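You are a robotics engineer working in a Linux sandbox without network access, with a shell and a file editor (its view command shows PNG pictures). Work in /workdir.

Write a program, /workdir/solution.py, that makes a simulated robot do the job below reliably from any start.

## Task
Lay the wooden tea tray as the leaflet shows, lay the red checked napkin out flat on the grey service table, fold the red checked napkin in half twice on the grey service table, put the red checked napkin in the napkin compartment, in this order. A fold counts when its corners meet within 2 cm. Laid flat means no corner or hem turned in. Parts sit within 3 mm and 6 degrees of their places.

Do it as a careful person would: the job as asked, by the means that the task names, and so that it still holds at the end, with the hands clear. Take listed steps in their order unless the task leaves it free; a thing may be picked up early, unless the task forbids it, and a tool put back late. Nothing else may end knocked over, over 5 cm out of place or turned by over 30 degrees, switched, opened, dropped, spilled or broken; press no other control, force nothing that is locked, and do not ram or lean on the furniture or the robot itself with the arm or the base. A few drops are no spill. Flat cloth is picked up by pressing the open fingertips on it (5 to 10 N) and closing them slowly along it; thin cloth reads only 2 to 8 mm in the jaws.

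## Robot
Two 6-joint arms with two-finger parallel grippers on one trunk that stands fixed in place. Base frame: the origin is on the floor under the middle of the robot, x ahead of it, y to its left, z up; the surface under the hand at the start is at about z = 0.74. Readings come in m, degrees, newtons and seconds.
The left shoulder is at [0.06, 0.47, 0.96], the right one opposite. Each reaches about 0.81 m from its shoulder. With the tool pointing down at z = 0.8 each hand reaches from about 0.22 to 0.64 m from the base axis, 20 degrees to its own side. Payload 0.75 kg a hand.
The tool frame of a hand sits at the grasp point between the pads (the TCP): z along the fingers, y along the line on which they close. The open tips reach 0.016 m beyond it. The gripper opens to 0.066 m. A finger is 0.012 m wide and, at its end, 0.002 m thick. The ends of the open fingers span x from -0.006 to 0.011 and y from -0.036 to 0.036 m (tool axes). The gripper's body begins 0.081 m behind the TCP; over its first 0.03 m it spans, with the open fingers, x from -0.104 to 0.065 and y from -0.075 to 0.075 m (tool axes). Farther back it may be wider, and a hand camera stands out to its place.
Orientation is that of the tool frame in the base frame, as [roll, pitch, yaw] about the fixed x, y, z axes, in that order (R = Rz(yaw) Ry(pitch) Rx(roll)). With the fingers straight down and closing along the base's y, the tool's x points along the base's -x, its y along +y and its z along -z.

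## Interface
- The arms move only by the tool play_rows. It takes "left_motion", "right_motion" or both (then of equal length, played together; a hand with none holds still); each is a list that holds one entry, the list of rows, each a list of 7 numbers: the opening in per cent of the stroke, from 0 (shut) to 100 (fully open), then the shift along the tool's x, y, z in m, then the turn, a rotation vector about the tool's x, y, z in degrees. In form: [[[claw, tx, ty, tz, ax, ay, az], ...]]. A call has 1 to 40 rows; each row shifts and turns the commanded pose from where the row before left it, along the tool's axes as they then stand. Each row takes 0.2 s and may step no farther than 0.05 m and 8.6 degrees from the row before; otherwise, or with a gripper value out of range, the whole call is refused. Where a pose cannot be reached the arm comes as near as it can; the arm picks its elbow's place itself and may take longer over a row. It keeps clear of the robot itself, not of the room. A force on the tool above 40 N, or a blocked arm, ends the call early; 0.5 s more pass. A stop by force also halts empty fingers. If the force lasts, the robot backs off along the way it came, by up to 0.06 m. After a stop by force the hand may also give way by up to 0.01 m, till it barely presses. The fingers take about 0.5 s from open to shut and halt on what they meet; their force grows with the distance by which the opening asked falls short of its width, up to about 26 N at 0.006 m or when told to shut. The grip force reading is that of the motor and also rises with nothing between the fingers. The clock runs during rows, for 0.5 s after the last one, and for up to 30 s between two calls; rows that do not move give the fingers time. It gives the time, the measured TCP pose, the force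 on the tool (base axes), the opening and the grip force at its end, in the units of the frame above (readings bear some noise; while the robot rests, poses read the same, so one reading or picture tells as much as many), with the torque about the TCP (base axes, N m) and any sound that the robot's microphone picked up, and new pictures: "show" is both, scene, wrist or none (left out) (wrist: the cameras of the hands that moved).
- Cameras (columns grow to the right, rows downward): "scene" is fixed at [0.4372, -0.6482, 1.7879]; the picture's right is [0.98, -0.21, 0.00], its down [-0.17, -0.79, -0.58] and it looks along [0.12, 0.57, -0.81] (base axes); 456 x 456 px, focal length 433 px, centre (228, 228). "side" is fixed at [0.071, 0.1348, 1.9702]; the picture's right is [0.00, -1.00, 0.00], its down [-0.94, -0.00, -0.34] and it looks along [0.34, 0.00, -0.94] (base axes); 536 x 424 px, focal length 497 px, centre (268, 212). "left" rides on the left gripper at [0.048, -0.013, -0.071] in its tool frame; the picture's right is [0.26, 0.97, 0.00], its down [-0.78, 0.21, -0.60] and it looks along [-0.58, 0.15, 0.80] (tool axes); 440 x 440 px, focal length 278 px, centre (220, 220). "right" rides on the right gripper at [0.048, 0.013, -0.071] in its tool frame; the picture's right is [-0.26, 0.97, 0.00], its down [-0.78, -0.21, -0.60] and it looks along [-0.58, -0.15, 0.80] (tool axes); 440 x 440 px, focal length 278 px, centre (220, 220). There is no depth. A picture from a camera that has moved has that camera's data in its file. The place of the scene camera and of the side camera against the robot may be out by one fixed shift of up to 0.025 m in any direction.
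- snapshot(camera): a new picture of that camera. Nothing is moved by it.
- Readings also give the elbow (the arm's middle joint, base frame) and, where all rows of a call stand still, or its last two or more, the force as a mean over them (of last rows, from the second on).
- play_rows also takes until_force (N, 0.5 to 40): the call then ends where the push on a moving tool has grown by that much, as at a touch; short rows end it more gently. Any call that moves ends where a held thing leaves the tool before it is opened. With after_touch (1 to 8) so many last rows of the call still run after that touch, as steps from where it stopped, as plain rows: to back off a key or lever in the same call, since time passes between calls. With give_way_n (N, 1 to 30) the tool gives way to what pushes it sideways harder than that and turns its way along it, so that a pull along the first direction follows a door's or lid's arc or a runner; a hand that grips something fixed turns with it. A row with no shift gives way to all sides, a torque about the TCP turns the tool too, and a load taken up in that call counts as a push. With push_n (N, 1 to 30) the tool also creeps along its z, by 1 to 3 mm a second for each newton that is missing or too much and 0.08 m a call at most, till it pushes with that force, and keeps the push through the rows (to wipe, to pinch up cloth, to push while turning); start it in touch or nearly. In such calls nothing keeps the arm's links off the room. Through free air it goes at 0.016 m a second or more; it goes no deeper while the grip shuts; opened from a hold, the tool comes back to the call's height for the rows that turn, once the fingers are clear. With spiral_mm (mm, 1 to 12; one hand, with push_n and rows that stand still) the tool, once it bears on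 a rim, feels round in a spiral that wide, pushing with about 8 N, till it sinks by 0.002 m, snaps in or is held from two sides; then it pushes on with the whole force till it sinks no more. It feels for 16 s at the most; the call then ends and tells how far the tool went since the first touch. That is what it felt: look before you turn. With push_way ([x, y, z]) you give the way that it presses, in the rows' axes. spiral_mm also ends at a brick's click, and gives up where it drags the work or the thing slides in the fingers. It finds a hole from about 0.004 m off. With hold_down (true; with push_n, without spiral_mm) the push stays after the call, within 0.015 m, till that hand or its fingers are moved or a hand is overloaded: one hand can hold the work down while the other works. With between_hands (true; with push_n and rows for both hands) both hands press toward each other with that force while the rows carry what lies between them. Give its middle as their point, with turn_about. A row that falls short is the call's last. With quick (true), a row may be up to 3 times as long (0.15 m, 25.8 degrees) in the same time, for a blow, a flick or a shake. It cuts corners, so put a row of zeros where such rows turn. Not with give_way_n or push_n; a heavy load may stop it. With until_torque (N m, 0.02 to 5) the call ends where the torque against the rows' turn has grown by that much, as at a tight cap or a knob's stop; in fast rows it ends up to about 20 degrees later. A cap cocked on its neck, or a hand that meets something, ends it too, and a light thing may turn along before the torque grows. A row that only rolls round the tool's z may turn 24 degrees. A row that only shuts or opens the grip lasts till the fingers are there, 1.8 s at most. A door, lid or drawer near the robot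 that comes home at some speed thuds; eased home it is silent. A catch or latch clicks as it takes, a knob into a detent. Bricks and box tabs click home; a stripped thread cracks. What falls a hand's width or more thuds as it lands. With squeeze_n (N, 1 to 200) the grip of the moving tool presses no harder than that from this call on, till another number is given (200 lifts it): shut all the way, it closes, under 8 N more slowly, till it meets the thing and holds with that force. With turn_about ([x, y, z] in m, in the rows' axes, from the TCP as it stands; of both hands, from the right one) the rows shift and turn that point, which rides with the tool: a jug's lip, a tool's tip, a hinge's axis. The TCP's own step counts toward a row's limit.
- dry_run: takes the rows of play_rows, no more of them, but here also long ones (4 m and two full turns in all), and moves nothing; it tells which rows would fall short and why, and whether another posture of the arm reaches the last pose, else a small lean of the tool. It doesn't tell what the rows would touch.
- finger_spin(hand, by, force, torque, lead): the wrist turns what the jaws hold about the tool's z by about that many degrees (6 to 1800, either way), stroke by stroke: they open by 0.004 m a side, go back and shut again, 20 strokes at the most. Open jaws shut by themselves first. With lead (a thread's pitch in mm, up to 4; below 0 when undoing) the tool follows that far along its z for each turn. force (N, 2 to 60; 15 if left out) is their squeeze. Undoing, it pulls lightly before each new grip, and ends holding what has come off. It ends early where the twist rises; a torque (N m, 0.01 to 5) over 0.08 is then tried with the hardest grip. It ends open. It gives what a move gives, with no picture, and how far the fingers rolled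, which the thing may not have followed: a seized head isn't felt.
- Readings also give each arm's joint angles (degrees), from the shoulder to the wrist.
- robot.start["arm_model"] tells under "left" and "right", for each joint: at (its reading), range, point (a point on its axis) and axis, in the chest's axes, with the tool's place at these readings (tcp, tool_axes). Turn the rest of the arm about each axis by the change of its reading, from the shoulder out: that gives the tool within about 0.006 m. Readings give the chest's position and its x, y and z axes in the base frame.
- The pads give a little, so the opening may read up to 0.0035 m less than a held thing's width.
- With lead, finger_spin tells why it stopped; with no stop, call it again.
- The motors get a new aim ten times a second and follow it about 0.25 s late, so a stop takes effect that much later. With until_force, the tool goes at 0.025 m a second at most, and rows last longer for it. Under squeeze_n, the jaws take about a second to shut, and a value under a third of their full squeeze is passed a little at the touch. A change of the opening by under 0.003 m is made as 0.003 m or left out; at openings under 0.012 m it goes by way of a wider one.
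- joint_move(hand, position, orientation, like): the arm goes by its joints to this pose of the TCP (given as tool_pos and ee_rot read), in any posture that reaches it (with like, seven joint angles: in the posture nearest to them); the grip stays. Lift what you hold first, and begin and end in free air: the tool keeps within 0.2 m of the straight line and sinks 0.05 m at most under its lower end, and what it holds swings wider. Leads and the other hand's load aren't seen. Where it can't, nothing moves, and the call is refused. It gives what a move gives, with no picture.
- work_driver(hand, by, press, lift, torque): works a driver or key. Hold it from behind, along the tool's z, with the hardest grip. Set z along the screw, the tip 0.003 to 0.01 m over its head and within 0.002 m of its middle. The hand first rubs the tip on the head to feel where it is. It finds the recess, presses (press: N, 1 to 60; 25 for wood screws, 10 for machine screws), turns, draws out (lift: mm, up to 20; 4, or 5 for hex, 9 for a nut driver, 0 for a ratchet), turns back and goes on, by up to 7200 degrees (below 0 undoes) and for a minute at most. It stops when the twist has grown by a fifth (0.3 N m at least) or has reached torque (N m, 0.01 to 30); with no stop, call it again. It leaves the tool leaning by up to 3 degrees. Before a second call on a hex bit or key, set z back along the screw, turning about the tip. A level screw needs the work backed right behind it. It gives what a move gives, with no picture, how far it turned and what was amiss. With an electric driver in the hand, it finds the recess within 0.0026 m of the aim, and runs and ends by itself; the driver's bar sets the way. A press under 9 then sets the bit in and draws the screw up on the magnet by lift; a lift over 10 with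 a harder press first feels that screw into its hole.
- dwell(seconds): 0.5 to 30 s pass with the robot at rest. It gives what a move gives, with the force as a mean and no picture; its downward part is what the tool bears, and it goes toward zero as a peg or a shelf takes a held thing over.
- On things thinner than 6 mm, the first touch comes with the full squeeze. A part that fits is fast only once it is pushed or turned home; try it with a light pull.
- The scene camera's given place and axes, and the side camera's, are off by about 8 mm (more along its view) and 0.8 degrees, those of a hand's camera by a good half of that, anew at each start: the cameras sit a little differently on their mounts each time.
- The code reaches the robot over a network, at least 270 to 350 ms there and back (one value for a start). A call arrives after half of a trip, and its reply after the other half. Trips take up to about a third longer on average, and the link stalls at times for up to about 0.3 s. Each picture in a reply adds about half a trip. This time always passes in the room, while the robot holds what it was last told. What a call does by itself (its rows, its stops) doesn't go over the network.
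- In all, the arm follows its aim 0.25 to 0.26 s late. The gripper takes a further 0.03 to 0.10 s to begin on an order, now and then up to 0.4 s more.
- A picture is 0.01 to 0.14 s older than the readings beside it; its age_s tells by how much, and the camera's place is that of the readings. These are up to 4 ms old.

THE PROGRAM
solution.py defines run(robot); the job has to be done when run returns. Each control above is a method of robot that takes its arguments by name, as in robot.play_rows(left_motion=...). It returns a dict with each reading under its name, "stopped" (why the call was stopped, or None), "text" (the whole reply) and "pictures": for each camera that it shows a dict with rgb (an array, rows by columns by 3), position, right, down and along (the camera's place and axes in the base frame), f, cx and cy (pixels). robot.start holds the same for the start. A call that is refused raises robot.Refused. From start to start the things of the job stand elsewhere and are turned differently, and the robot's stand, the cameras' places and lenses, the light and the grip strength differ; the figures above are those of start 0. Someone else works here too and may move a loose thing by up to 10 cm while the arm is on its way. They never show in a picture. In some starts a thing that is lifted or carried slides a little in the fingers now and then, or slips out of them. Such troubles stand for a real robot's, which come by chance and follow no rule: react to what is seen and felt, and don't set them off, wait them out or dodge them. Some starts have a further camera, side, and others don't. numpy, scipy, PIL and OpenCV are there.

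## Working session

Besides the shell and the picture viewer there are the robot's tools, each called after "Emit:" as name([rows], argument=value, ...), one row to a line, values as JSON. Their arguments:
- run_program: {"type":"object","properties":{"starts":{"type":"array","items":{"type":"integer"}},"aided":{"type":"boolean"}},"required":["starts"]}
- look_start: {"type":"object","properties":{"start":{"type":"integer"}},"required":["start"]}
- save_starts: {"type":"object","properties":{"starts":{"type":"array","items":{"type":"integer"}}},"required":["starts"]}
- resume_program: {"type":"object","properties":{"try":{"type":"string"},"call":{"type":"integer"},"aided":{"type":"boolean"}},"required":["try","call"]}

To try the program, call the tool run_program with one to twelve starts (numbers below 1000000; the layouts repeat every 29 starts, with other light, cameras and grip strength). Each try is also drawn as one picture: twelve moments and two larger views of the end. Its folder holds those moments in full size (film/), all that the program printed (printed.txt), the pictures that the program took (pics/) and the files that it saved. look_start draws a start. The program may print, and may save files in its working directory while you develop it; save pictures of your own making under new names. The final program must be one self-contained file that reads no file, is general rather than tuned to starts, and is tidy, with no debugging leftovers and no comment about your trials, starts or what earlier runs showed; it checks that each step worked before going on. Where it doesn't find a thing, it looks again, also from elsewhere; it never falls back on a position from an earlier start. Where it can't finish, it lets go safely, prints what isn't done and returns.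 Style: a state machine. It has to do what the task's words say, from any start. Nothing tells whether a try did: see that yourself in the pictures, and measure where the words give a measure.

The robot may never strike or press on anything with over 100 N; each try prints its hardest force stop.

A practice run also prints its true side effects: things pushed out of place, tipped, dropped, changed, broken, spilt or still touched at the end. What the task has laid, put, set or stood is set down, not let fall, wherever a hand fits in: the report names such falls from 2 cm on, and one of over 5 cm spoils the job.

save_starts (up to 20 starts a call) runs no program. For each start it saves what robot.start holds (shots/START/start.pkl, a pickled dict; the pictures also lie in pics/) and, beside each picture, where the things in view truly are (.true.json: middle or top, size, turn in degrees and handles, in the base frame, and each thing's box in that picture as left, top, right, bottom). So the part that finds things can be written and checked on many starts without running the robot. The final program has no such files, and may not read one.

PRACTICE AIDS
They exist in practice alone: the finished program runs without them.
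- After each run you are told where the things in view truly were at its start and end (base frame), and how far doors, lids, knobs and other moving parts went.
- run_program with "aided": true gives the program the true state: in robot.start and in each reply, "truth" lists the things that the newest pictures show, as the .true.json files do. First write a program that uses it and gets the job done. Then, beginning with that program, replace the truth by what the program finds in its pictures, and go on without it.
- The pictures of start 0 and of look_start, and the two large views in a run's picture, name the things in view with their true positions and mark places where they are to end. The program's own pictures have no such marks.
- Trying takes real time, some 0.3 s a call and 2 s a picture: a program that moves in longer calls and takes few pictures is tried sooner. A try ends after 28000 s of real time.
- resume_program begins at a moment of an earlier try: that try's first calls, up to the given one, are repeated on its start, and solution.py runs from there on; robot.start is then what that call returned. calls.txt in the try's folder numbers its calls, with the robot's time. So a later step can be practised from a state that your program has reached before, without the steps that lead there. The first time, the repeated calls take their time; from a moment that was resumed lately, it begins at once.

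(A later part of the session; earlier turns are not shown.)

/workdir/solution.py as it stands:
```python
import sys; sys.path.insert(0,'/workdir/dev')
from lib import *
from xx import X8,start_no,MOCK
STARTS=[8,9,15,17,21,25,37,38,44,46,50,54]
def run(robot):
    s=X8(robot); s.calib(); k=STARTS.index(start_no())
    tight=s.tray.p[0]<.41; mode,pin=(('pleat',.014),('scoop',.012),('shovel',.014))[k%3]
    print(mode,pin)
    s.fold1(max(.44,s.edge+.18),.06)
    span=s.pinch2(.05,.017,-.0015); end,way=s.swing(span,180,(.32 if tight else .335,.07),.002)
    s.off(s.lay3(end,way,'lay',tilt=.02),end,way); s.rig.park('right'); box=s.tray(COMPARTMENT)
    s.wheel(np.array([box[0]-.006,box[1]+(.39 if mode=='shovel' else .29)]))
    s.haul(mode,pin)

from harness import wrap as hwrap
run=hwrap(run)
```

View /workdir/view/a.png

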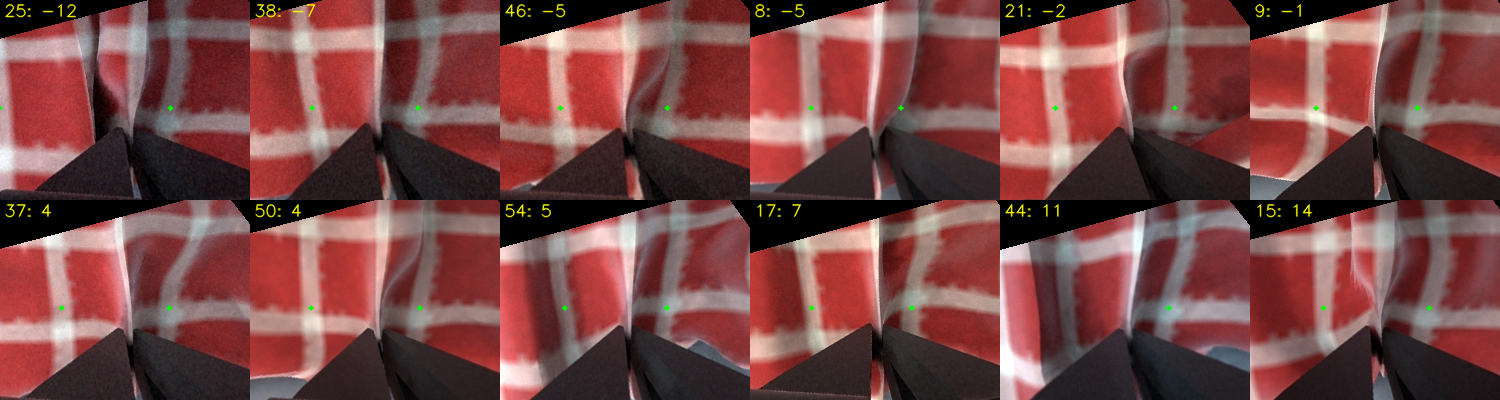

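```bash
cd /workdir/dev; cat src/e_tray.py src/y_job.py build.py harness.py lib.py
```

```text
# ---------------------------------------------------------------- the tray, and calibration on it

TRAY_HALF, TRAY_HEIGHT, TRAY_FLOOR, MAT_TOP = (0.176, 0.123), 0.026, 0.006, 0.008
LARGE_MAT, SMALL_MAT = np.array([0.103, -0.036, MAT_TOP]), np.array([0.103, 0.074, MAT_TOP])
MAT_RADII = (0.046, 0.031)
COMPARTMENT, COMPARTMENT_HALF = np.array([-0.069, 0.0, TRAY_FLOOR]), (0.1, 0.116)


class Plan:
    """A grid on a level plane onto which pictures are laid flat; rows run along x, columns along y."""

    def __init__(self, low, high, cell, z=TABLE_Z):
        self.low, self.cell = at_height(low, z), cell
        counts = np.round((np.array(high[:2]) - low[:2]) / cell).astype(int)
        self.points = self.at(np.moveaxis(np.indices(counts), 0, -1))

    def at(self, cells):
        cells = np.asarray(cells, float)
        return self.low + self.cell * np.concatenate([cells, 0 * cells[..., :1]], -1)

    def cells(self, points):
        return (np.asarray(points) - self.low)[..., :2] / self.cell

    def laid(self, view, image):
        return sample(image, view.project(self.points)).astype(np.float32)


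def tray_outline(pose, view):
    eye = pose.inverse()(view.camera.p)
    outline = (ring(MAT_RADII[0], MAT_TOP, -1, GREEN, LARGE_MAT) + ring(MAT_RADII[1], MAT_TOP, -1, GREEN, SMALL_MAT, 40))
    for axis in (0, 1):
        for side in (1, -1):
            out, half_side = side * np.eye(3)[axis], TRAY_HALF[1 - axis] * np.eye(3)[1 - axis]
            middle = out * TRAY_HALF[axis] + UP * (0.0 if eye @ out > TRAY_HALF[axis] else TRAY_HEIGHT)
            outline += segment(middle - half_side, middle + half_side, out, -1, WARM, 30)
    return outline


def spot_tray(view, near, span, yaws=range(-180, 180, 5)):
    """The tray's rough pose in one picture: two green discs on a wooden oblong."""
    plan = Plan(near[:2] - span - 0.22, near[:2] + span + 0.22, 0.005, TABLE_Z + MAT_TOP)
    green = plan.laid(view, np.clip(view.channels[GREEN] / 0.3, -1, 1) * view.clear)
    local = Plan(np.array([-0.22, -0.22]), np.array([0.225, 0.225]), plan.cell).points * [1, 1, 0]
    best = (-np.inf, None)
    for yaw in yaws:
        points = local @ spin(yaw)
        on_mat = sum(np.linalg.norm((points - mat)[..., :2], axis=-1) < radius
                     for mat, radius in zip((LARGE_MAT, SMALL_MAT), MAT_RADII))
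        beyond = np.max(np.abs(points[..., :2]) - TRAY_HALF, -1)
        pattern = 5.0 * on_mat - 1.0 * (beyond < 0) + 1.0 * (np.abs(beyond - 0.0125) < 0.0125)
        match = cv2.matchTemplate(green, pattern.astype(np.float32), cv2.TM_CCORR)
        cell = np.unravel_index(np.argmax(match), match.shape)
        if match[cell] > best[0]:
            best = match[cell], Pose(at_height(plan.at(cell) + 0.22, TABLE_Z), spin(yaw))
    return best[1]


def fit_tray(view, start, reaches=(16, 12, 8, 6, 4, 3, 2)):
    return fit_outline(view, lambda pose: tray_outline(pose, view), start, [0.015] * 3 + [4] * 3, reaches)


class Survey:
    """Sightings of things at rest, and the calibration of the arms that explains them all. Mark 0 is the tray."""

    def __init__(self, rig):
        self.rig, self.marks, self.sightings = rig, [], []

    def new_mark(self, pose):
        self.marks.append(upright(Pose(at_height(pose.p, TABLE_Z), pose.R)))
        return len(self.marks) - 1

    def note(self, hand, view, fit, mark):
        self.sightings.append((hand, joints_of(hand, self.rig[hand].reading), view, fit, mark))

    def calibrate(self):
        """Finds the joint offsets of the arms and the places of the marks; gives the tray's pose."""
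        rig, spread = self.rig, np.array([1.0, 1.0, 1.0, 3.0, 2.0, 2.0, 0.006, 0.006, 0.006])
        usual = np.array([[0.3, 0.1, 0.8], [0.5, 0.15, 0.8], [0.3, 0.45, 0.8], [0.5, 0.4, 0.8]])
        usual = [(hand, point, joints_of(hand, Pose(point, DOWN)))
                 for hand, side in zip(HANDS, (1, -1)) for point in usual * [1, side, 1]]

        def applied(x):
            for hand, values in zip(HANDS, x[:18].reshape(2, 9) * spread):
                rig[hand].offsets, rig[hand].shift = values[:6], values[6:]
            marks = [mark.shifted(level(0.01 * move)) for mark, move in zip(self.marks, x[19:].reshape(-1, 2))]
            return [Pose(marks[0].p, spin(x[18]) @ marks[0].R)] + marks[1:]

        def misses(x):
            marks, found = applied(x), [x[:18], 0.1 * x[18:]]
            for hand, joints, view, fit, mark in self.sightings:
                view.camera = rig[hand].pose_at(joints) @ rig[hand].mount
                miss = np.sum((view.project(marks[mark](fit.points)) - fit.edges) * fit.normal, 1)
                found.append(miss * (5 if mark else 10) / np.sqrt(len(miss)))
            return np.concatenate(found + [(rig[hand].pose_at(joints).p - point) / 0.006 for hand, point, joints in usual])

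        known = [np.r_[rig[hand].offsets, rig[hand].shift] / spread for hand in HANDS]
        self.marks = applied(least_squares(misses, np.concatenate(known + [np.zeros(1 + 2 * len(self.marks))]), max_nfev=6).x)
        return self.marks[0]


def aimed_at(arm, target, distance, lean, roll):
    """The tool pose that shows a point above the fingers in the hand's picture."""
    axes = hand_axes(arm.hand, target, lean, roll)
    pose = Pose(target - axes @ arm.mount(distance * unit(np.array([0.0, -0.27, 1.0]))), axes)
    return pose.raised(max(TABLE_Z + 0.135 - pose.p[2], 0.0))


def viewpoint(arm, target, distance, lean=0, roll=0):
    """The same, leaning as much more as the arm's reach demands; None if that doesn't help."""
    poses = (aimed_at(arm, target, distance, tried, roll) for tried in range(lean, 70, 3))
    return next((pose for pose in poses if within_reach(arm.hand, pose)), None)


# ---------------------------------------------------------------- the job as a state machine

HOME = {"left": Pose(np.array([0.33, 0.40, 1.08]), turn([0, 15, 0]) @ DOWN),
        "right": Pose(np.array([0.30, -0.33, 1.05]), turn([0, 12, 0]) @ DOWN)}
TRAY_VIEWS = {"right": [(0.28, 0, 60), (0.22, 20, 20), (0.22, 0, -25), (0.28, 0, -70)],
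              "left": [(0.36, 35, -60), (0.42, 20, 0), (0.34, 35, 60), (0.30, 40, 125)]}
TRAY_SEARCH = ((0.45, -0.25), (0.45, -0.45), (0.45, -0.05))


def survey_tray(rig):
    """Finds the tray, and with it the true places of the hand cameras and the arms' joint offsets."""
    survey, mounts = Survey(rig), {hand: [] for hand in HANDS}

    def sight(hand, near, span):
        arm = rig[hand]
        mounts[hand].append(locate_camera(rig.views[hand].picture, arm.given_mount, FULL_OPENING))
        arm.mount = max(mounts[hand], key=lambda found: found[1])[0]
        view = arm.view(rig.views[hand].picture)
        fit = fit_tray(view, spot_tray(view, near, span))
        if fit.support > 0.8 and fit.seen > 0.3:
            survey.note(hand, view, fit, 0 if survey.marks else survey.new_mark(fit.pose))
            survey.calibrate()

    rig.follow({hand: [HOME[hand]] for hand in HANDS}, opening=FULL_OPENING, step=0.04, rest=1, show=True)
    sight("right", at_height(TRAY_SEARCH[0], TABLE_Z), 0.25)
    for spot in TRAY_SEARCH:
        if not survey.marks:
            rig.travel("right", viewpoint(rig["right"], at_height(spot, TABLE_Z), 0.34), rest=1, show=True)
            sight("right", at_height(spot, TABLE_Z), 0.25)
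    if not survey.marks:
        raise Trouble("the tray is not in sight")
    for hand, views in TRAY_VIEWS.items():
        for distance, lean, roll in views:
            pose = viewpoint(rig[hand], survey.marks[0]([0.05, 0, 0.01]), distance, lean, roll)
            if pose:
                rig.travel(hand, pose, rest=1, show=True)
                sight(hand, survey.marks[0].p, 0.08)
        rig.go(hand, rig[hand].pose.raised(0.04), PARKED[hand], step=0.04)
    if min(sum(seen[0] == hand for seen in survey.sightings) for hand in HANDS) < 2:
        raise Trouble("too few clear pictures of the tray")
    return survey


class Job:
    """Each state is a method that does one step, checks it, and names the state that follows."""

    def __init__(self, robot):
        self.rig = Rig(robot)
        self.waiter = None
        self.corrections = Counter()

    @property
    def part(self):
        return next((part for part in (POT, INFUSER, FILLED_POT, LID, CUP) if part not in self.waiter.laid), None)

    def find_tray(self):
        self.waiter = Waiter(survey_tray(self.rig))
        self.rig.robot.note(cal={h:(self.rig[h].offsets,self.rig[h].shift,self.rig[h].mount.p,self.rig[h].mount.R) for h in HANDS},tray=(self.waiter.room.tray.p,self.waiter.room.tray.R))  # DEV
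        return "find_parts"

    def find_parts(self):
        self.rig.robot.tag='survey parts'  # DEV
        missing = self.waiter.search(part for part in PARTS if part not in self.waiter.laid)
        if self.part in missing:
            raise Trouble(f"the {self.part.name} is not in sight")
        return "next_part"

    def next_part(self):
        if self.part is None:
            return "finish"
        if self.part is FILLED_POT:
            parts = self.waiter.room.parts
            parts[FILLED_POT] = parts.pop(POT, None) or parts[FILLED_POT]
            parts.pop(INFUSER, None)
            return "check_part"
        if self.part not in self.waiter.room.parts:
            return "find_parts"
        near_right = norm(level(self.waiter.room.parts[self.part].p - SHOULDERS["right"])) < 0.64
        return "place_part" if near_right else "hand_over"

    def hand_over(self):
        self.rig.park("right")
        self.waiter.hand_over(self.part)
        return "place_part"

    def place_part(self):
        self.rig.park("left")
        self.waiter.move("right", self.part, self.waiter.place_of(self.part), precise=True)
        return "check_part"

    def check_part(self):
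        part = self.part
        miss = self.waiter.miss_of(part)
        if miss > (1.0 if part in (INFUSER, LID) else 0.5 + 0.04 * self.corrections[part]):
            self.corrections[part] += 1
            if self.corrections[part] <= 8:
                return "nudge_pot" if part is FILLED_POT or (part is POT and miss < 3.5) else "place_part"
            print(f"The {part.name} is not quite in its place.")
        self.waiter.laid.append(part)
        return "next_part"

    def nudge_pot(self):
        self.waiter.nudge_pot(self.part)
        return "check_part"

    def finish(self):
        for hand in HANDS:
            self.rig.park(hand)
        tray=self.waiter.survey.calibrate(); self.rig.robot.note(cal2={h:(self.rig[h].offsets,self.rig[h].shift,self.rig[h].mount.p,self.rig[h].mount.R) for h in HANDS},tray2=(tray.p,tray.R)); print('recal',len(self.waiter.survey.sightings),len(self.waiter.survey.marks))  # DEV
        return "done"

    def let_go(self):
        """Opens both hands where they are and lifts them clear."""
        for hand in HANDS:
            arm = self.rig[hand]
            if arm.pose.p[2] < TRAVEL_HEIGHT:
                self.rig.grip([hand], min(max(arm.claw, arm.opening + 0.016), FULL_OPENING), 2)
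                self.rig.go(hand, Pose(at_height(arm.pose.p, TRAVEL_HEIGHT), arm.pose.R), step=0.015)


AFTER_TROUBLE = {"hand_over": "find_parts", "place_part": "find_parts", "nudge_pot": "check_part"}


def run(robot):
    job, state, troubles = Job(robot), "find_tray", Counter()
    while state != "done":
        print('STATE',state,'t %.0f'%robot.last['time'],'n',robot.n)  # DEV
        try:
            state = getattr(job, state)()
        except (Trouble, robot.Refused) as trouble:
            print(f"{state}: {trouble}")
            job.let_go()
            troubles[state] += 1
            if troubles[state] > 5:
                print(f"Not done: the job stops at the step {state}.")
                state = "done" if state == "finish" else "finish"
            else:
                state = AFTER_TROUBLE.get(state, state)
"""build.py [dev [extra.py]] : joins src/*.py into ../solution.py"""
import glob,sys,re
s=''.join(open(f).read() for f in sorted(glob.glob('/workdir/dev/src/*.py')))
if len(sys.argv)>1:
    if len(sys.argv)>2: s+='\n\n'+open(sys.argv[2]).read()
    s+="\n\nimport sys; sys.path.insert(0,'/workdir/dev')\nfrom harness import wrap as hwrap\nnp.set_printoptions(precision=3,suppress=True,linewidth=200)\nrun=hwrap(run)\n"
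else: s=''.join(l for l in s.splitlines(True) if '# DEV' not in l)
open('/workdir/solution.py','w').write(s); print(len(s.splitlines()),'lines')
"""Development only: records every reply of the robot."""
import pickle, time, sys, traceback, numpy as np, cv2
class Rec:
    def __init__(s,robot):
        s._r=robot; s.truth={}; s.fresh={}; s.start=robot.start; s.Refused=robot.Refused; s.log=[]; s.tag='start'; s.n=0; s.last=robot.start
        s._add('start',{},robot.start,0)
    def _add(s,name,kw,r,dt):
        e={k:v for k,v in r.items() if k!='pictures'}
        e['pictures']={c:dict({k:v for k,v in p.items() if k!='rgb'},png=cv2.imencode('.png',p['rgb'],[cv2.IMWRITE_PNG_COMPRESSION,1])[1]) for c,p in r.get('pictures',{}).items()}
        e.update(call=name,kw=kw,tag=s.tag,real=dt,n=s.n)
        if name=='snapshot':
            for k,v in s.last.items():
                if k not in e: e[k]=v
        else: s.last={k:v for k,v in r.items() if k not in('pictures','truth')}
        if 'truth' in r: s.truth={**s.truth,**{t['name']:t for t in r['truth']}}; s.fresh={t['name']:t for t in r['truth']}
        s.log.append(e)
    def note(s,**kw): s.log[-1].setdefault('notes',{}).update(kw)
    def __getattr__(s,name):
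        f=getattr(s._r,name)
        def g(**kw):
            t=time.time(); r=f(**kw); s.n+=1; s._add(name,kw,r,time.time()-t); return r
        return g
    def save(s): pickle.dump(s.log,open('log.pkl','wb'))
def wrap(fn):
    def run(robot):
        r=Rec(robot); out=sys.stdout; f=open('out.txt','w'); sys.stdout=f; t=time.time()
        try: fn(r)
        except Exception: traceback.print_exc(file=f); traceback.print_exc(file=out)
        finally:
            sys.stdout=out; f.close(); r.save()
            L=open('out.txt').read().strip().split('\n'); print(L[-1][:200],'| real %.0f'%(time.time()-t))
    return run
import glob as _g
for _f in sorted(_g.glob('/workdir/dev/src/*.py')): exec(compile(open(_f).read(),_f,'exec'))
```

```bash
cd /workdir/dev; cat src/h_parts.py src/i_handling.py
```

```text
# ---------------------------------------------------------------- the tea things and how they look

@dataclass(frozen=True, eq=False)
class Part:
    """A round tea thing in its own frame: the origin under its middle, the pot's handle along x."""
    name: str
    height: float
    rings: tuple            # its sharp circles, the two plainest first: radius, height, sign and channel
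    grip_height: float      # of the finger ends
    width: float            # between the jaws
    opening: float          # of the jaws on their way to it
    place: np.ndarray       # in the tray's frame
    entry: float = 0.003    # how high over its place it has to be in line
    sag: float = 0.016      # how much lower it may come to hang if it slides in the jaws
    grip_aside: float = 0.0     # from its axis, along the line on which the jaws close
    bulk: tuple = ((0.0, 0.03),)    # upright cylinders that cover it: place along x, and radius


POT = Part("teapot", 0.08, ((0.0235, 0.0705, 1, LIGHT), (0.0305, 0.08, 1, LIGHT), (0.0332, 0.08, -1, LIGHT)),
           0.05, 0.015, 0.036, LARGE_MAT, sag=0.035, grip_aside=0.03,
           bulk=((0.0, 0.041), (0.056, 0.015), (-0.053, 0.012)))
INFUSER = Part("infuser", 0.048, ((0.0191, 0.048, 1, LIGHT), (0.029, 0.048, -1, LIGHT)),
               0.041, 0.056, FULL_OPENING, LARGE_MAT + 0.025 * UP, entry=0.052)
FILLED_POT = replace(POT, name="filled teapot", rings=((0.0191, 0.073, 1, LIGHT),) + POT.rings[1:])
LID = Part("lid", 0.03, ((0.008, 0.028, 1, LIGHT), (0.029, 0.01, -1, LIGHT)),
           0.015, 0.0145, 0.036, LARGE_MAT + 0.066 * UP, entry=0.01)
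CUP = Part("cup", 0.062, ((0.0245, 0.062, 1, LIGHT), (0.0245, 0.062, 1, WARM)),
           0.038, 0.056, FULL_OPENING, SMALL_MAT)
PARTS = (POT, INFUSER, LID, CUP)
WALL_GRIP_TILT = 9.0        # how the jaws sit on the pot's shoulder and ledge
HANDLE_BEARING = -90.0      # on the tray; the spout then points at the small mat
HANDLE = np.array([[0.043, 0, 0.06], [0.058, 0, 0.06], [0.065, 0, 0.048], [0.064, 0, 0.028], [0.058, 0, 0.017]])
SPOUT_TIP = np.array([-0.0605, 0.0, 0.07])


def circles(part):
    outlines = [ring(*circle) for circle in part.rings]
    return sum(outlines[1:], outlines[0])


def clear_of_body(points, eye):
    """Which points of the pot its body doesn't hide from an eye, both in the pot's frame."""
    rays = points + np.linspace(0, 0.1, 21)[:, None, None] * unit(eye - points)
    return ~np.any((np.linalg.norm(rays[..., :2], axis=-1) < 0.042) & (rays[..., 2] < 0.076), 0)


def handle_outline(pose, view):
    """The silhouette of the pot's handle."""
    eye, sides = pose.inverse()(view.camera.p), []
    for start, end in zip(HANDLE, HANDLE[1:]):
        aside = unit(np.cross(end - start, eye - start))
        sides += [segment(start + 0.005 * side, end + 0.005 * side, side, 1, count=6) for side in (aside, -aside)]
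    outline = sum(sides[1:], sides[0])
    sights = unit(outline.points + 0.002 * outline.across - eye)
    middles = outline.points - 0.005 * outline.across - eye
    on_itself = np.linalg.norm(np.cross(sights[:, None], middles), axis=-1).min(1) < 0.0058
    return outline[~on_itself & clear_of_body(outline.points, eye)]


def handle_evidence(view, pose, angles):
    """For each turn of the pot: how well the picture shows a black handle, and a bright spout tip opposite."""
    smooth = np.log(cv2.GaussianBlur(view.rgb.astype(np.float32), (0, 0), 0.8) + 6)
    most, least, around = smooth.max(2), smooth.min(2), heading(np.arange(0.0, 360.0, 30.0))
    scores = []
    for angle in angles:
        tried = Pose(pose.p, pose.R @ spin(angle))
        outline = handle_outline(tried, view)
        outer, inner = (tried(outline.points + gap * outline.across) for gap in (0.0025, -0.002))
        darker = np.clip((sample(most, view.project(outer)) - sample(most, view.project(inner))) / 0.4, -0.5, 1)
        darker *= view.sees(outer) & view.sees(inner)
        flanks = [darker[side * outline.across[:, 1] > 0].sum() for side in (1, -1)]
        middle, rim = (sample(least, view.project(tried(SPOUT_TIP + r * around))) for r in (0.002, 0.0062))
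        shown = view.sees(tried(SPOUT_TIP[None])) & clear_of_body(SPOUT_TIP[None], tried.inverse()(view.camera.p))
        scores.append(min(flanks) + darker.sum() / 4 + 4 * shown[0] * np.clip(np.percentile(middle - rim, 20) / 0.25, 0, 1))
    return np.array(scores)


def turn_pot(sightings, span=180):
    """The pot's pose with its handle where the pictures show it, and how far that turn beats any other.

    Each sighting is a view and the pot's pose in it, all with the same first guess at the turn.
    """
    angles = np.arange(-span, span, 2.0)
    scores = sum(handle_evidence(view, pose, angles) for view, pose in sightings)
    best, pose = np.argmax(scores), sightings[-1][1]
    apart = wrap(angles - angles[best])
    weights = np.maximum(scores - 0.6 * scores[best], 0) * (np.abs(apart) < 9) + 1e-9 * (apart == 0)
    lead = scores[best] - np.max(scores[np.abs(apart) > 15], initial=0.0)
    return Pose(pose.p, pose.R @ spin(angles[best] + weights @ apart / weights.sum())), lead


def circle_map(view, plan, radius, z, sign, channel):
    """For each foot position on a plan: how well the picture shows one circle there, and the share of it in view."""
    pixels = view.project(plan.points + z * UP)
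    clear = cv2.erode((sample(view.clear, pixels) > 0.99).astype(np.float32), np.ones((3, 3), np.uint8))
    slope = np.stack(np.gradient(sample(view.channels[channel], pixels)), -1)
    slope *= (clear / np.sqrt(np.sum(slope ** 2, -1) + 0.03 ** 2))[..., None]
    half = int(radius / plan.cell) + 3
    offsets = np.moveaxis(np.mgrid[-half:half + 1, -half:half + 1], 0, -1).astype(float)
    band = np.exp(-0.5 * ((np.linalg.norm(offsets, axis=-1) - radius / plan.cell) / 0.6) ** 2)
    kernel = sign * unit(offsets) * (band / band.sum())[..., None]
    return (sum(cv2.filter2D(slope[..., k], -1, kernel[..., k], borderType=cv2.BORDER_CONSTANT) for k in (0, 1)),
            cv2.filter2D(clear, -1, band / band.sum(), borderType=cv2.BORDER_CONSTANT))


def fit_part(view, part, start, tilt=0.0):
    """Refines a part's pose in one picture."""
    reach = max(0.003 * view.f / norm(view.camera.p - start.p), 2.5)
    return fit_outline(view, lambda _: circles(part), start, [0.006, 0.006, 0.005, tilt, tilt, 0],
                       (reach, 0.6 * reach, 2, 2))


def colour_fits(view, part, pose):
    """Whether a find has the part's colour inside its first circle and on the rim round it: clay, or grey."""
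    radius, z = part.rings[0][:2]
    points = pose(np.concatenate([ring(share * radius, z, 1).points for share in (0.8, 1.06)]))
    pixels = view.project(points[view.sees(points)])
    red, green = (sample(view.rgb[..., k].astype(float), pixels) + 8 for k in (0, 1))
    return len(pixels) > 0 and (np.percentile(red / green, 25) > 1.35) == (part is CUP)


def spot_part(view, part, near, span, rises=(-0.01, -0.005, 0.0, 0.005, 0.01)):
    """Seeks a part that stands upright round a point; gives how sure the find is (over 1: sure) and its fit."""
    best = (-np.inf, None)
    for rise in rises:
        centre = view.on_plane(view.project(near + part.rings[0][1] * UP), near[2] + part.rings[0][1] + rise)
        plan = Plan(centre[:2] - span - 0.04, centre[:2] + span + 0.04, 0.0016, near[2] + rise)
        maps = [circle_map(view, plan, *circle) for circle in part.rings[:2]]
        shares = [found / np.maximum(seen, 0.6) for found, seen in maps]
        score = (np.mean(shares, 0) + np.min(shares, 0)) / 2 - (np.abs(plan.points - centre)[..., :2].max(-1) > span)
        cell = np.unravel_index(np.argmax(score), score.shape)
        if score[cell] > best[0]:
            best = score[cell], Pose(plan.at(cell))
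    fit = fit_part(view, part, best[1])
    return (best[0] + fit.support * min(fit.seen / 0.6, 1)) / 1.1 * colour_fits(view, part, fit.pose), fit


# ---------------------------------------------------------------- planning grips and ways

HAND_BALLS = np.array([[0, y, -0.095, 0.024] for y in (-0.052, -0.026, 0, 0.026, 0.052)]
                      + [[-0.045, 0, -0.105, 0.025], [-0.078, 0, -0.1, 0.03], [0.048, 0, -0.078, 0.022],
                         [0, 0, -0.135, 0.035], [0, 0, -0.17, 0.03], [0, 0, -0.2, 0.035]])
FINGER_BALLS = np.array([[0.003, 0.003, 0.008, 0.008], [0, 0.008, -0.012, 0.014], [-0.002, 0.013, -0.04, 0.022]])
PLATFORM_FRONT, PLATFORM_TOP = 0.178, 0.83
CARRY_HEIGHT = 0.025


def hand_balls(pose, opening):
    """Centres and radii of balls that cover a hand."""
    finger = FINGER_BALLS + [0, opening / 2, 0, 0]
    balls = np.concatenate([HAND_BALLS, finger, finger * [1, -1, 1, 1]])
    return pose(balls[:, :3]), balls[:, 3]


def part_balls(part, pose):
    """Centres and radii of balls that reach as low and as wide as a part."""
    along, radii = np.array(part.bulk).T
    return pose(np.stack([along, 0 * along, radii], 1)), radii


@dataclass
class Room:
    """What the hands have to keep clear of: the tray, and the parts that stand about."""
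    tray: Pose
    parts: dict

    def without(self, *parts):
        return Room(self.tray, {part: pose for part, pose in self.parts.items() if part not in parts})

    def rise(self, centres, radii, margin=0.012, extra=0.0):
        """How far balls have to be lifted to clear these, the robot's platform and the leaflet behind the tray."""
        local, reach = self.tray.inverse()(centres), radii + margin
        tops = [(centres[:, 0] - radii < PLATFORM_FRONT + margin / 2) * PLATFORM_TOP,
                (np.max(np.abs(local[:, :2]) - TRAY_HALF, 1) < reach) * (TABLE_Z + TRAY_HEIGHT),
                (centres[:, 1] < 0.12) * (TABLE_Z + 2.3 * (local[:, 0] + 0.65 * radii - TRAY_HALF[0] - 0.005))]
        for part, pose in self.parts.items():
            for centre, radius in zip(*part_balls(part, pose)):
                tops.append((np.linalg.norm((centres - centre)[:, :2], axis=1) < reach + radius) * (pose.p[2] + part.height))
        tops = np.max(tops, 0)
        return float(np.max((tops + reach + extra - centres[:, 2]) * (tops > TABLE_Z), initial=0.0))


def awkwardness(hand, pose, opening, room):
    """A cost for having the hand at a pose; infinite where it can't be there."""
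    if not within_reach(hand, pose):
        return np.inf
    joints, (centres, radii) = joints_of(hand, pose), hand_balls(pose, opening)
    outward = np.max(np.abs(centres[:, 1]) + radii) - max(0.6, abs(pose.p[1]) + 0.03)
    return (abs(joints[5]) / 90 + abs(joints[3]) / 30 + max(45 - joints[2], 0) / 10 + 100 * max(outward, 0)
            + 400 * room.rise(centres, radii, 0.008))


def best_viewpoint(arm, room, target, distance, roll=0):
    """A tool pose, near the given roll, from which the hand's camera looks down steeply on a point."""
    def cost(option):
        pose = aimed_at(arm, target, distance, *option)
        slant = np.degrees(np.arccos(unit((pose @ arm.mount).p - target)[2]))
        return (max(slant - 24, 0) / 5 + abs(option[0]) / 50 + abs(option[1] - roll) / 40
                + awkwardness(arm.hand, pose, FULL_OPENING, room))

    return aimed_at(arm, target, distance, *min(product(range(-20, 65, 5), range(-150, 151, 30)), key=cost))


def grip_pose(part, foot, forward, lean, side):
    """The tool's pose on a part. The pot is held by its wall, with one finger reaching down through its mouth."""
    axes = facing(forward, lean)
    if not part.grip_aside:
        return Pose(foot + part.grip_height * UP - axes @ TIP, axes)
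    axes = turn(side * WALL_GRIP_TILT * heading(forward)) @ axes
    mouth = foot + part.rings[0][1] * UP + side * part.grip_aside * heading(forward + 90)
    return Pose(mouth - axes @ (TIP - [0.001, 0, part.rings[0][1] - part.grip_height]), axes)


def plan_grip(hand, part, source, goal, room, keep_turn):
    """The tool's poses for taking a part at one pose and setting it down, upright, at another."""
    def costs(foot, lean, side, forwards, lift):
        poses = [grip_pose(part, foot, forward, lean, side) for forward in forwards]
        return poses, np.array([awkwardness(hand, pose, part.opening, room) if within_reach(hand, pose.raised(lift))
                                else np.inf for pose in poses])

    best, forwards = (np.inf, None, None), np.arange(-180, 180, 10)
    handle = bearing(source.R[:, 0])
    for lean, side in product(sorted(range(-20, 46, 5), key=abs), (1, -1) if part.grip_aside else (1,)):
        if abs(lean) / 6 > best[0]:
            break
        takes, taking = costs(source.p, lean, side, forwards, 0.055)
        puts, putting = costs(goal.p, lean, side, forwards + keep_turn * (bearing(goal.R[:, 0]) - handle), 0.06)
        if part.grip_aside:
            taking += np.maximum(np.abs(wrap(forwards - handle, 180)) - 48, 0)
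        last = np.arange(len(forwards)) if keep_turn else np.full(len(forwards), np.argmin(putting))
        total = abs(lean) / 6 + taking + putting[last]
        first = np.argmin(total)
        if total[first] < best[0]:
            best = total[first], takes[first], puts[last[first]]
    return best


def low_route(hand, part, held, start, end, room):
    """Poses that carry a part upright from start to end, round the other things and no higher than need be."""
    turning = wrap(bearing(end.R[:, 1]) - bearing(start.R[:, 1]))
    natural = joints_of(hand, end)[[0, 5]] - joints_of(hand, start)[[0, 5]]
    turning += 360 * np.round((natural[0] - natural[1] - turning) / 360)
    first, last, shares = (start @ held).p, (end @ held).p, np.linspace(0, 1, 25)
    across, best = unit(np.cross(UP, last - first)), (np.inf, None)
    for early, late in product((0, 0.06, -0.06, 0.12, -0.12, 0.2, -0.2), repeat=2):
        bow = 3 * shares * (1 - shares) * (early * (1 - shares) + late * shares)
        feet = at_height(first, TABLE_Z) + shares[:, None] * level(last - first) + bow[:, None] * across
        poses = [start.turned(spin(share * turning), first).shifted(foot - first) for share, foot in zip(shares, feet)]
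        rises = [max(CARRY_HEIGHT, room.rise(*hand_balls(pose, part.width)),
                     room.rise(*part_balls(part, pose @ held), extra=part.sag)) for pose in poses]
        gaps = np.linalg.norm(feet[:, None] - feet, axis=-1)
        rises = np.max(ndimage.maximum_filter1d(rises, 3) - 0.9 * gaps, 1)
        route = [pose.raised(rise) for pose, rise in zip(poses, rises)]
        cost = np.trace(gaps, 1) + 8 * rises.max() + 4 * rises.mean()
        if cost < best[0]:
            cost += 0.2 * sum(not within_reach(hand, pose) for pose in route)
            cost += 10 * max(np.abs(feet[1:-1, 1]).max() - 0.55, 0)
            best = min(best, (cost, route), key=lambda option: option[0])
    return thinned(best[1])


def thinned(route):
    """Leaves out the poses of a route that lie on the straight way between their neighbours."""
    kept = [route[0]]
    for pose, following in zip(route[1:], route[2:]):
        aside = norm(np.cross(pose.p - kept[-1].p, unit(following.p - kept[-1].p)))
        if aside > 0.0015 or norm(turn_vector(following.R @ kept[-1].R.T)) > 20:
            kept.append(pose)
    return kept + route[-1:]
```

```bash
cd /workdir/dev; cat src/j_tea.py; cat mock.py
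```

```text
# ---------------------------------------------------------------- moving the tea things

SEARCH_SPOTS = ((0.34, 0.32), (0.6, 0.34), (0.42, 0.5), (0.62, 0.48), (0.36, 0.08))


class Waiter:
    """Finds, carries and sets down the tea things, and keeps track of where they stand."""

    def __init__(self, survey):
        self.rig, self.survey, self.room = survey.rig, survey, Room(survey.marks[0], {})
        self.laid, self.marks = [], {}

    def look_from(self, hand, pose):
        self.rig.travel(hand, pose, opening=FULL_OPENING, rest=1, show=True)
        return self.rig.views[hand]

    def look_at(self, hand, target, distance, roll=0):
        return self.look_from(hand, best_viewpoint(self.rig[hand], self.room, target, distance, roll))

    def spot(self, hand, part, near, span, **options):
        """Seeks a part in the hand's latest picture; sure finds on the table also serve the calibration."""
        view = self.rig.views[hand]
        certainty, fit = spot_part(view, part, near, span, **options)
        if certainty > 1.3 and fit.pose.p[1] > self.room.tray.p[1] + TRAY_HALF[1] and span < 0.05:
            if part not in self.marks or norm(level(self.survey.marks[self.marks[part]].p - fit.pose.p)) > 0.012:
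                self.marks[part] = self.survey.new_mark(fit.pose)
            self.survey.note(hand, view, fit, self.marks[part])
        return certainty, fit.pose

    def note_parts(self, hand, near, span):
        """Notes the loose parts that the hand's latest picture shows on the table; gives those that it found."""
        found = {}
        for part in PARTS:
            if part not in self.laid:
                certainty, pose = self.spot(hand, part, at_height(near, TABLE_Z), span, rises=(-0.009, 0.0, 0.009))
                if certainty > 1.08 and all(norm(level(pose.p - self.place_of(other).p)) > 0.04 for other in self.laid):
                    found[part] = Pose(pose.p, self.room.parts.get(part, pose).R)
        self.room.parts.update(found)
        return found

    def search(self, wanted):
        """Looks over the table from one place after another until these parts are found; gives those that are not."""
        missing = set(wanted)
        spots = [("left", spot) for spot in SEARCH_SPOTS] + [("right", self.room.tray([0.05, 0.05, 0]))]
        for roll, (hand, spot) in product((0, 90), spots):
            if missing:
                self.rig.park(OTHER[hand])
                self.look_at(hand, at_height(spot, TABLE_Z + 0.03), 0.33, roll)
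                missing -= set(self.note_parts(hand, spot, 0.22))
        for part in missing:
            self.room.parts.pop(part, None)
        return missing

    def locate(self, hand, part):
        """Looks at a part from close above, the pot from as many sides as it takes to be sure of its handle."""
        sightings = []
        for roll in (0, 60, -60, 120):
            last = self.room.parts[part]
            view = self.look_at(hand, last([0, 0, part.height]), 0.21, roll)
            if part in PARTS and norm(level(last.p - self.place_of(part).p)) > 0.02:
                self.note_parts(hand, last.p, 0.2)
            certainty, pose = self.spot(hand, part, self.room.parts[part].p, 0.03)
            if certainty > 1.0:
                sightings = [seen for seen in sightings if norm(seen[1].p - pose.p) < 0.006] + [(view, pose)]
                pose, lead = turn_pot(sightings) if part.grip_aside else (pose, np.inf)
                self.room.parts[part] = pose
                if lead > 5:
                    return pose
        raise Trouble(f"the {part.name} is not where it was")

    def reach_for(self, hand, part, goal, keep_turn):
        """Brings the open hand close over a part that still stands there; gives its pose and the grips for it."""
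        for _ in range(3):
            source = self.locate(hand, part)
            beside = self.room.without(part, *([FILLED_POT] if part is LID else []), *([POT] if part is INFUSER else []))
            cost, take, put = plan_grip(hand, part, source, goal, beside, keep_turn)
            if cost > 25:
                raise Trouble(f"the {hand} hand can't take the {part.name} there")
            self.look_from(hand, Pose(source([0, 0, part.height]) - take.R @ (TIP + [0, 0, 0.04]), take.R))
            certainty, pose = self.spot(hand, part, source.p, 0.007, rises=(-0.002, 0.002))
            print('   near',part.name,'%.2f'%certainty,np.round((pose.p-source.p)*1000,1),'cost %.1f'%cost)  # DEV
            if certainty > (0.7 if take.R[2, 2] > -0.9 else 1.0) and norm(pose.p - source.p) < 0.008:
                return Pose(pose.p, source.R), take.shifted(pose.p - source.p), put
        raise Trouble(f"the {part.name} doesn't stay where it is")

    def take(self, hand, part, source, take):
        """Grips a part and lifts it a little; gives its pose in the tool frame."""
        rig, arm = self.rig, self.rig[hand]
        above = source.p[2] + part.height + 0.008 - take(TIP)[2]
        rig.go(hand, take.raised(above + 0.012), take.raised(above + 0.004), opening=part.opening, step=0.015, rest=1)
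        rig.settle({hand: take.raised(above)}, 0.0015, 2)
        stopped = rig.go(hand, take, step=0.008, rest=1)
        if not stopped:
            rig.settle({hand: take}, 0.0015, 1)
        print('   take',np.round((arm.pose(TIP)-take(TIP))*1000,1),stopped)  # DEV
        self.marks.pop(part, None)
        if stopped or norm((arm.pose(TIP) - take(TIP)) * [1, 1, 0.5 if part is POT else 1]) > 0.0055:
            raise Trouble(f"the hand doesn't get down round the {part.name}")
        rig.grip([hand], min(part.width + 0.005, part.opening), 2)
        rig.grip([hand], 0.0, 1)
        held = arm.pose.inverse() @ source
        held.p[1] = take.inverse()(source.p)[1]
        self.room.parts[part] = source
        self.carry(hand, part, held, [take.raised(0.008), take.raised(0.018)], 0.01)
        return self.in_hand(hand, part, held, 0.006)

    def carry(self, hand, part, held, route, step):
        """Follows a route with a part in the hand, and makes sure that it is still there."""
        arm = self.rig[hand]
        stopped = self.rig.go(hand, *route, step=step, rest=1, show=True)
        if stopped or abs(arm.opening - part.width) > 0.007:
            self.room.parts[part] = upright(Pose(at_height((arm.pose @ held).p, TABLE_Z), (arm.pose @ held).R))
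            raise Trouble(f"the {part.name} is not in the hand ({stopped})")

    def in_hand(self, hand, part, held, span):
        """The held part's pose in the tool frame, as the latest picture shows it. A finger hides the pot's mouth."""
        view, tool = self.rig.views[hand], self.rig[hand].pose
        expected = tool @ held
        if part.grip_aside:
            print('   held w%.1f'%(self.rig[hand].opening*1000))  # DEV
            return held
        for rises in ((-0.004, 0.0), (-0.02, -0.016, -0.012, -0.008)):
            fit = fit_part(view, part, Pose(spot_part(view, part, expected.p, span, rises)[1].pose.p, expected.R), 2.0)
            if fit.support > 0.7:
                break
        pose = fit.pose if fit.support > 0.7 else expected
        print('   held w%.1f'%(self.rig[hand].opening*1000),'%.2f %.2f'%(fit.support,fit.seen),np.round((fit.pose.p-expected.p)*1000,1),np.round(turn_vector(pose.R@expected.R.T),1))  # DEV
        return tool.inverse() @ pose

    def line_up(self, hand, part, put):
        """Brings a held part in line close over its place, coming down all the while."""
        arm = self.rig[hand]
        for height in (0.008, 0.005, 0.003, 0.002, 0.001, 0.0005, 0.0, 0.0):
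            self.rig.go(hand, put.raised(part.entry + height), step=0.012, rest=1)
            print('   low',np.round((arm.pose(TIP)-put(TIP))*1000,1))  # DEV
            if height < 0.0025 and norm(level(arm.pose(TIP) - put(TIP))) < 0.0007:
                return

    def let_go(self, hand, part):
        arm = self.rig[hand]
        self.rig.grip([hand], min(part.width + 0.016, FULL_OPENING), 1)
        self.rig.go(hand, arm.pose.raised(part.height - part.grip_height + 0.02), step=0.012)

    def move(self, hand, part, goal, precise):
        """Takes a part from where it stands to a goal; if precise, in line to a millimetre and turned as the goal."""
        rig, keep_turn = self.rig, precise and bool(part.grip_aside)
        rig.robot.tag=f'{hand} {part.name.split()[-1]} reach'  # DEV
        source, take, put = self.reach_for(hand, part, goal, keep_turn)
        goal = goal if keep_turn else Pose(goal.p, put.R @ take.R.T @ source.R)
        rig.robot.tag=f'{hand} {part.name.split()[-1]} take'  # DEV
        held = self.take(hand, part, source, take)
        rig.robot.tag=f'{hand} {part.name.split()[-1]} carry'  # DEV
        if norm(level(goal.p - source.p)) > 0.02:
            self.carry(hand, part, held, low_route(hand, part, held, rig[hand].pose, put, self.room.without(part)), 0.025)
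            held = self.in_hand(hand, part, held, 0.004)
        rig.robot.tag=f'{hand} {part.name.split()[-1]} set'  # DEV
        put = goal @ held.inverse()
        rig.robot.note(held=(held.p,held.R),goal=(goal.p,goal.R))  # DEV
        if precise:
            self.line_up(hand, part, put)
        if precise and part is INFUSER:
            rig.go(hand, put.raised(self.room.parts[POT].p[2] + POT.height + 0.004 - put(TIP)[2]), step=0.006, rest=1)
        elif not precise:
            rig.go(hand, put.raised(-0.001), step=0.006, rest=1)
        print('   set',np.round((rig[hand].pose(TIP)-put(TIP))*1000,1),rig[hand].force)  # DEV
        self.room.parts[part] = goal
        self.let_go(hand, part)

    def nudge(self, point, way, stroke):
        """Pushes with one finger of the right hand, by closing the jaws, until its end has come along a way to a point."""
        rig, width = self.rig, 0.02
        options = [facing(bearing(way) + side, lean) for lean in (0, 12, -12) for side in (90, -90)]
        pose = min((Pose(point + width / 2 * way - axes @ TIP, axes) for axes in options),
                   key=lambda tried: awkwardness("right", tried, width, Room(self.room.tray, {})) + 100 * tried.R[2, 2])
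        rig.travel("right", pose.raised(0.03), opening=width + 2 * stroke + 0.008)
        rig.go("right", pose.raised(0.012), pose.raised(0.003), step=0.008, rest=1)
        rig.settle({"right": pose}, 0.0008, 3)
        rig.grip(["right"], width, 2)
        print('   nudge',np.round((rig['right'].pose(TIP)-pose(TIP))*1000,1),np.round(way,2),rig['right'].opening)  # DEV
        rig.grip(["right"], width + 0.01, 1)
        rig.go("right", pose.raised(0.03), step=0.012)

    def nudge_pot(self, part):
        """Turns the pot by its handle or shifts it by its collar, whichever is farther off."""
        pose, goal = self.room.parts[part], self.place_of(part)
        twist, shift = turn_vector(goal.R @ pose.R.T)[2], level(goal.p - pose.p)
        self.rig.robot.tag='nudge'  # DEV
        if abs(twist) / 6 > norm(shift) / 0.003:
            turned, way = Pose(pose.p, goal.R), np.sign(twist) * goal.R[:, 1]
            self.nudge(turned([0.057, 0, 0.052]) - 0.005 * way, way, min(0.001 * abs(twist), 0.018))
        else:
            stroke, way = min(norm(shift), 0.012), unit(shift)
            self.nudge(pose.p + (stroke - POT.rings[2][0] - 0.001) * way + 0.0762 * UP, way, stroke)

    def hand_over(self, part):
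        """Sets a part where both hands reach it, and looks at it there."""
        middle = np.array([max(self.room.tray.p[0] - 0.08, 0.32), 0.01, TABLE_Z + 0.001])
        spots = [middle + [dx, dy, 0] for dx, dy in ((0, 0), (0.05, 0), (-0.03, 0.03), (0.04, 0.05))]
        spot = min(spots, key=lambda point: self.room.without(part).rise(point[None], np.array([0.09])))
        self.move("left", part, Pose(spot), precise=False)
        self.look_at("left", spot + part.height * UP, 0.17)
        self.spot("left", part, spot, 0.015)

    def place_of(self, part):
        """The infuser and the lid go where the pot stands."""
        pot = self.room.parts.get(FILLED_POT) or self.room.parts.get(POT)
        if part in (INFUSER, LID) and POT in self.laid:
            return pot.shifted(part.place - POT.place)
        return self.room.tray @ Pose(part.place, spin(HANDLE_BEARING))

    def follow_tray(self, view):
        """Takes over the tray's pose if a picture plainly shows it elsewhere; tells whether that is far off."""
        known = self.room.tray
        fit = fit_tray(view, known, (6, 4, 3, 2))
        if fit.support < 0.45:
            view = self.look_at("right", known([0.03, 0, 0.01]), 0.33)
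            guesses = [known, spot_tray(view, known.p, 0.25, bearing(known.R[:, 0]) + np.arange(-40, 41, 4))]
            fit = max((fit_tray(view, guess) for guess in guesses), key=lambda tried: tried.support)
        mats = np.array([LARGE_MAT, SMALL_MAT])
        print('  tray %.2f'%fit.support,np.round((fit.pose(mats)-known(mats))*1000,1).tolist())  # DEV
        if fit.support > 0.5 and np.abs(fit.pose(mats) - known(mats))[:, :2].max() > 0.0015:
            self.room.tray = upright(Pose(at_height(fit.pose.p, TABLE_Z), fit.pose.R))
            for part in set(self.laid) & set(self.room.parts):
                self.room.parts[part] = self.room.tray @ known.inverse() @ self.room.parts[part]
        return norm(self.room.tray(mats) - known(mats)) > 0.01

    def miss_of(self, part):
        """Looks at a part on the tray; gives how far it is from its place, as a share of what is allowed."""
        self.rig.robot.tag=f'check {part.name.split()[-1]}'  # DEV
        for _ in range(3):
            view = self.look_at("right", self.place_of(part)([0, 0, part.height]), 0.14 if part is LID else 0.18)
            if part in (INFUSER, LID) or not self.follow_tray(view):
                break
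        goal = self.place_of(part)
        if part is LID:
            fit = fit_outline(view, lambda _: circles(LID), goal, [0.003] * 3 + [4, 4, 0], (4, 3, 2, 2))
            certainty = fit.support / 0.6
        else:
            certainty, fit = spot_part(view, part, goal.p, 0.02, (0.0,))
        top = part.rings[0][1] * UP
        foot = view.on_plane(view.project(fit.pose.p + top), (goal.p + top)[2]) - top
        pose = turn_pot([(view, Pose(foot, goal.R))], 30)[0] if part.grip_aside else Pose(foot, goal.R)
        rise, twist = fit.pose.p[2] - goal.p[2], turn_vector(pose.R @ goal.R.T)[2]
        print('  check',part.name,'%.2f'%certainty,np.round((foot-goal.p)[:2]*1000,1),'rise %.1f twist %.1f'%(rise*1000,twist),np.round(turn_vector(fit.pose.R@goal.R.T)[:2],1) if part is LID else '')  # DEV
        if certainty < 0.9:
            return np.inf
        self.room.parts[part] = pose
        if part is INFUSER:
            return abs(rise - 0.0008) / 0.0025
        if part is LID:
            return max(norm(foot - goal.p) / 0.004, abs(rise) / 0.0018)
        return max(norm(foot - goal.p) / 0.003, abs(twist) / 6)
"""Smoke test: perfect arms, start pictures only."""
import sys, runpy, os, copy
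from common import *
from scipy.spatial.transform import Rotation as Rot
import lib as B
class Refused(Exception): pass
class Mock:
    Refused=Refused
    def __init__(s,k):
        k%=29; s.start=load(k); s.start["truth"]=list(truth(k).values()); s.s=dict(s.start); s.n=0
        s.dir={h:np.zeros(6) for h in('left','right')}
    def reply(s,cams):
        r={k:v for k,v in s.s.items() if k!='arm_model'}; r['pictures']={c:s.start['pictures'][c] for c in cams}; r['text']='time'; s.n+=1
        assert s.n<3000
        return r
    def play_rows(s,left_motion=None,right_motion=None,show='none',**kw):
        import json; json.dumps([left_motion,right_motion,kw]); moved=[]
        if left_motion and right_motion: assert len(left_motion[0])==len(right_motion[0])
        for h,m in(('left',left_motion),('right',right_motion)):
            if not m: continue
            moved.append(h); assert 1<=len(m[0])<=40,len(m[0])
            p=np.array(s.s[h+'_tool_pos']); R=Rot.from_euler('xyz',s.s[h+'_ee_rot'],degrees=True)
            j=B.joints_of(h,B.Pose(p,R.as_matrix())); c=B.pose_of(h,j+B.joint_lag(j,s.dir[h]))
            for r in m[0]:
                assert 0<=r[0]<=100 and np.linalg.norm(r[1:4])<=0.05 and np.linalg.norm(r[4:])<=8.6,r
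                c=c@B.Pose(np.array(r[1:4]),B.turn(r[4:])); cj=B.joints_of(h,c); k=cj
                for _ in range(3): lo,hi=cj-B.joint_lag(k,np.ones(6)),cj-B.joint_lag(k,-np.ones(6)); k=np.clip(j,lo,hi)
                j=k; s.dir[h]=1-2*(j-lo)/(hi-lo)
            P=B.pose_of(h,j); p,R=P.p,Rot.from_matrix(P.R)
            s.s[h+'_tool_pos']=list(p); s.s[h+'_ee_rot']=list(R.as_euler('xyz',degrees=True)); s.s[h+'_grip_width']=max(r[0]*0.00066,0.002)
        s.s['time']+=0.2*len(m[0] if m else left_motion[0])+0.8
        return s.reply({'none':[],'wrist':moved,'both':moved+['scene'],'scene':['scene']}[show])
    def snapshot(s,camera): return s.reply([camera])
    def dwell(s,seconds): return s.reply([])
    def joint_move(s,hand,position,orientation,like=None):
        s.s[hand+'_tool_pos']=list(position); s.s[hand+'_ee_rot']=list(orientation); return s.reply([])
os.makedirs('/tmp/mock',exist_ok=True); os.chdir('/tmp/mock')
m=Mock(int(sys.argv[1]) if len(sys.argv)>1 else 0); runpy.run_path('/workdir/solution.py')['run'](m); print('calls',m.n,'time',m.s['time'])
```

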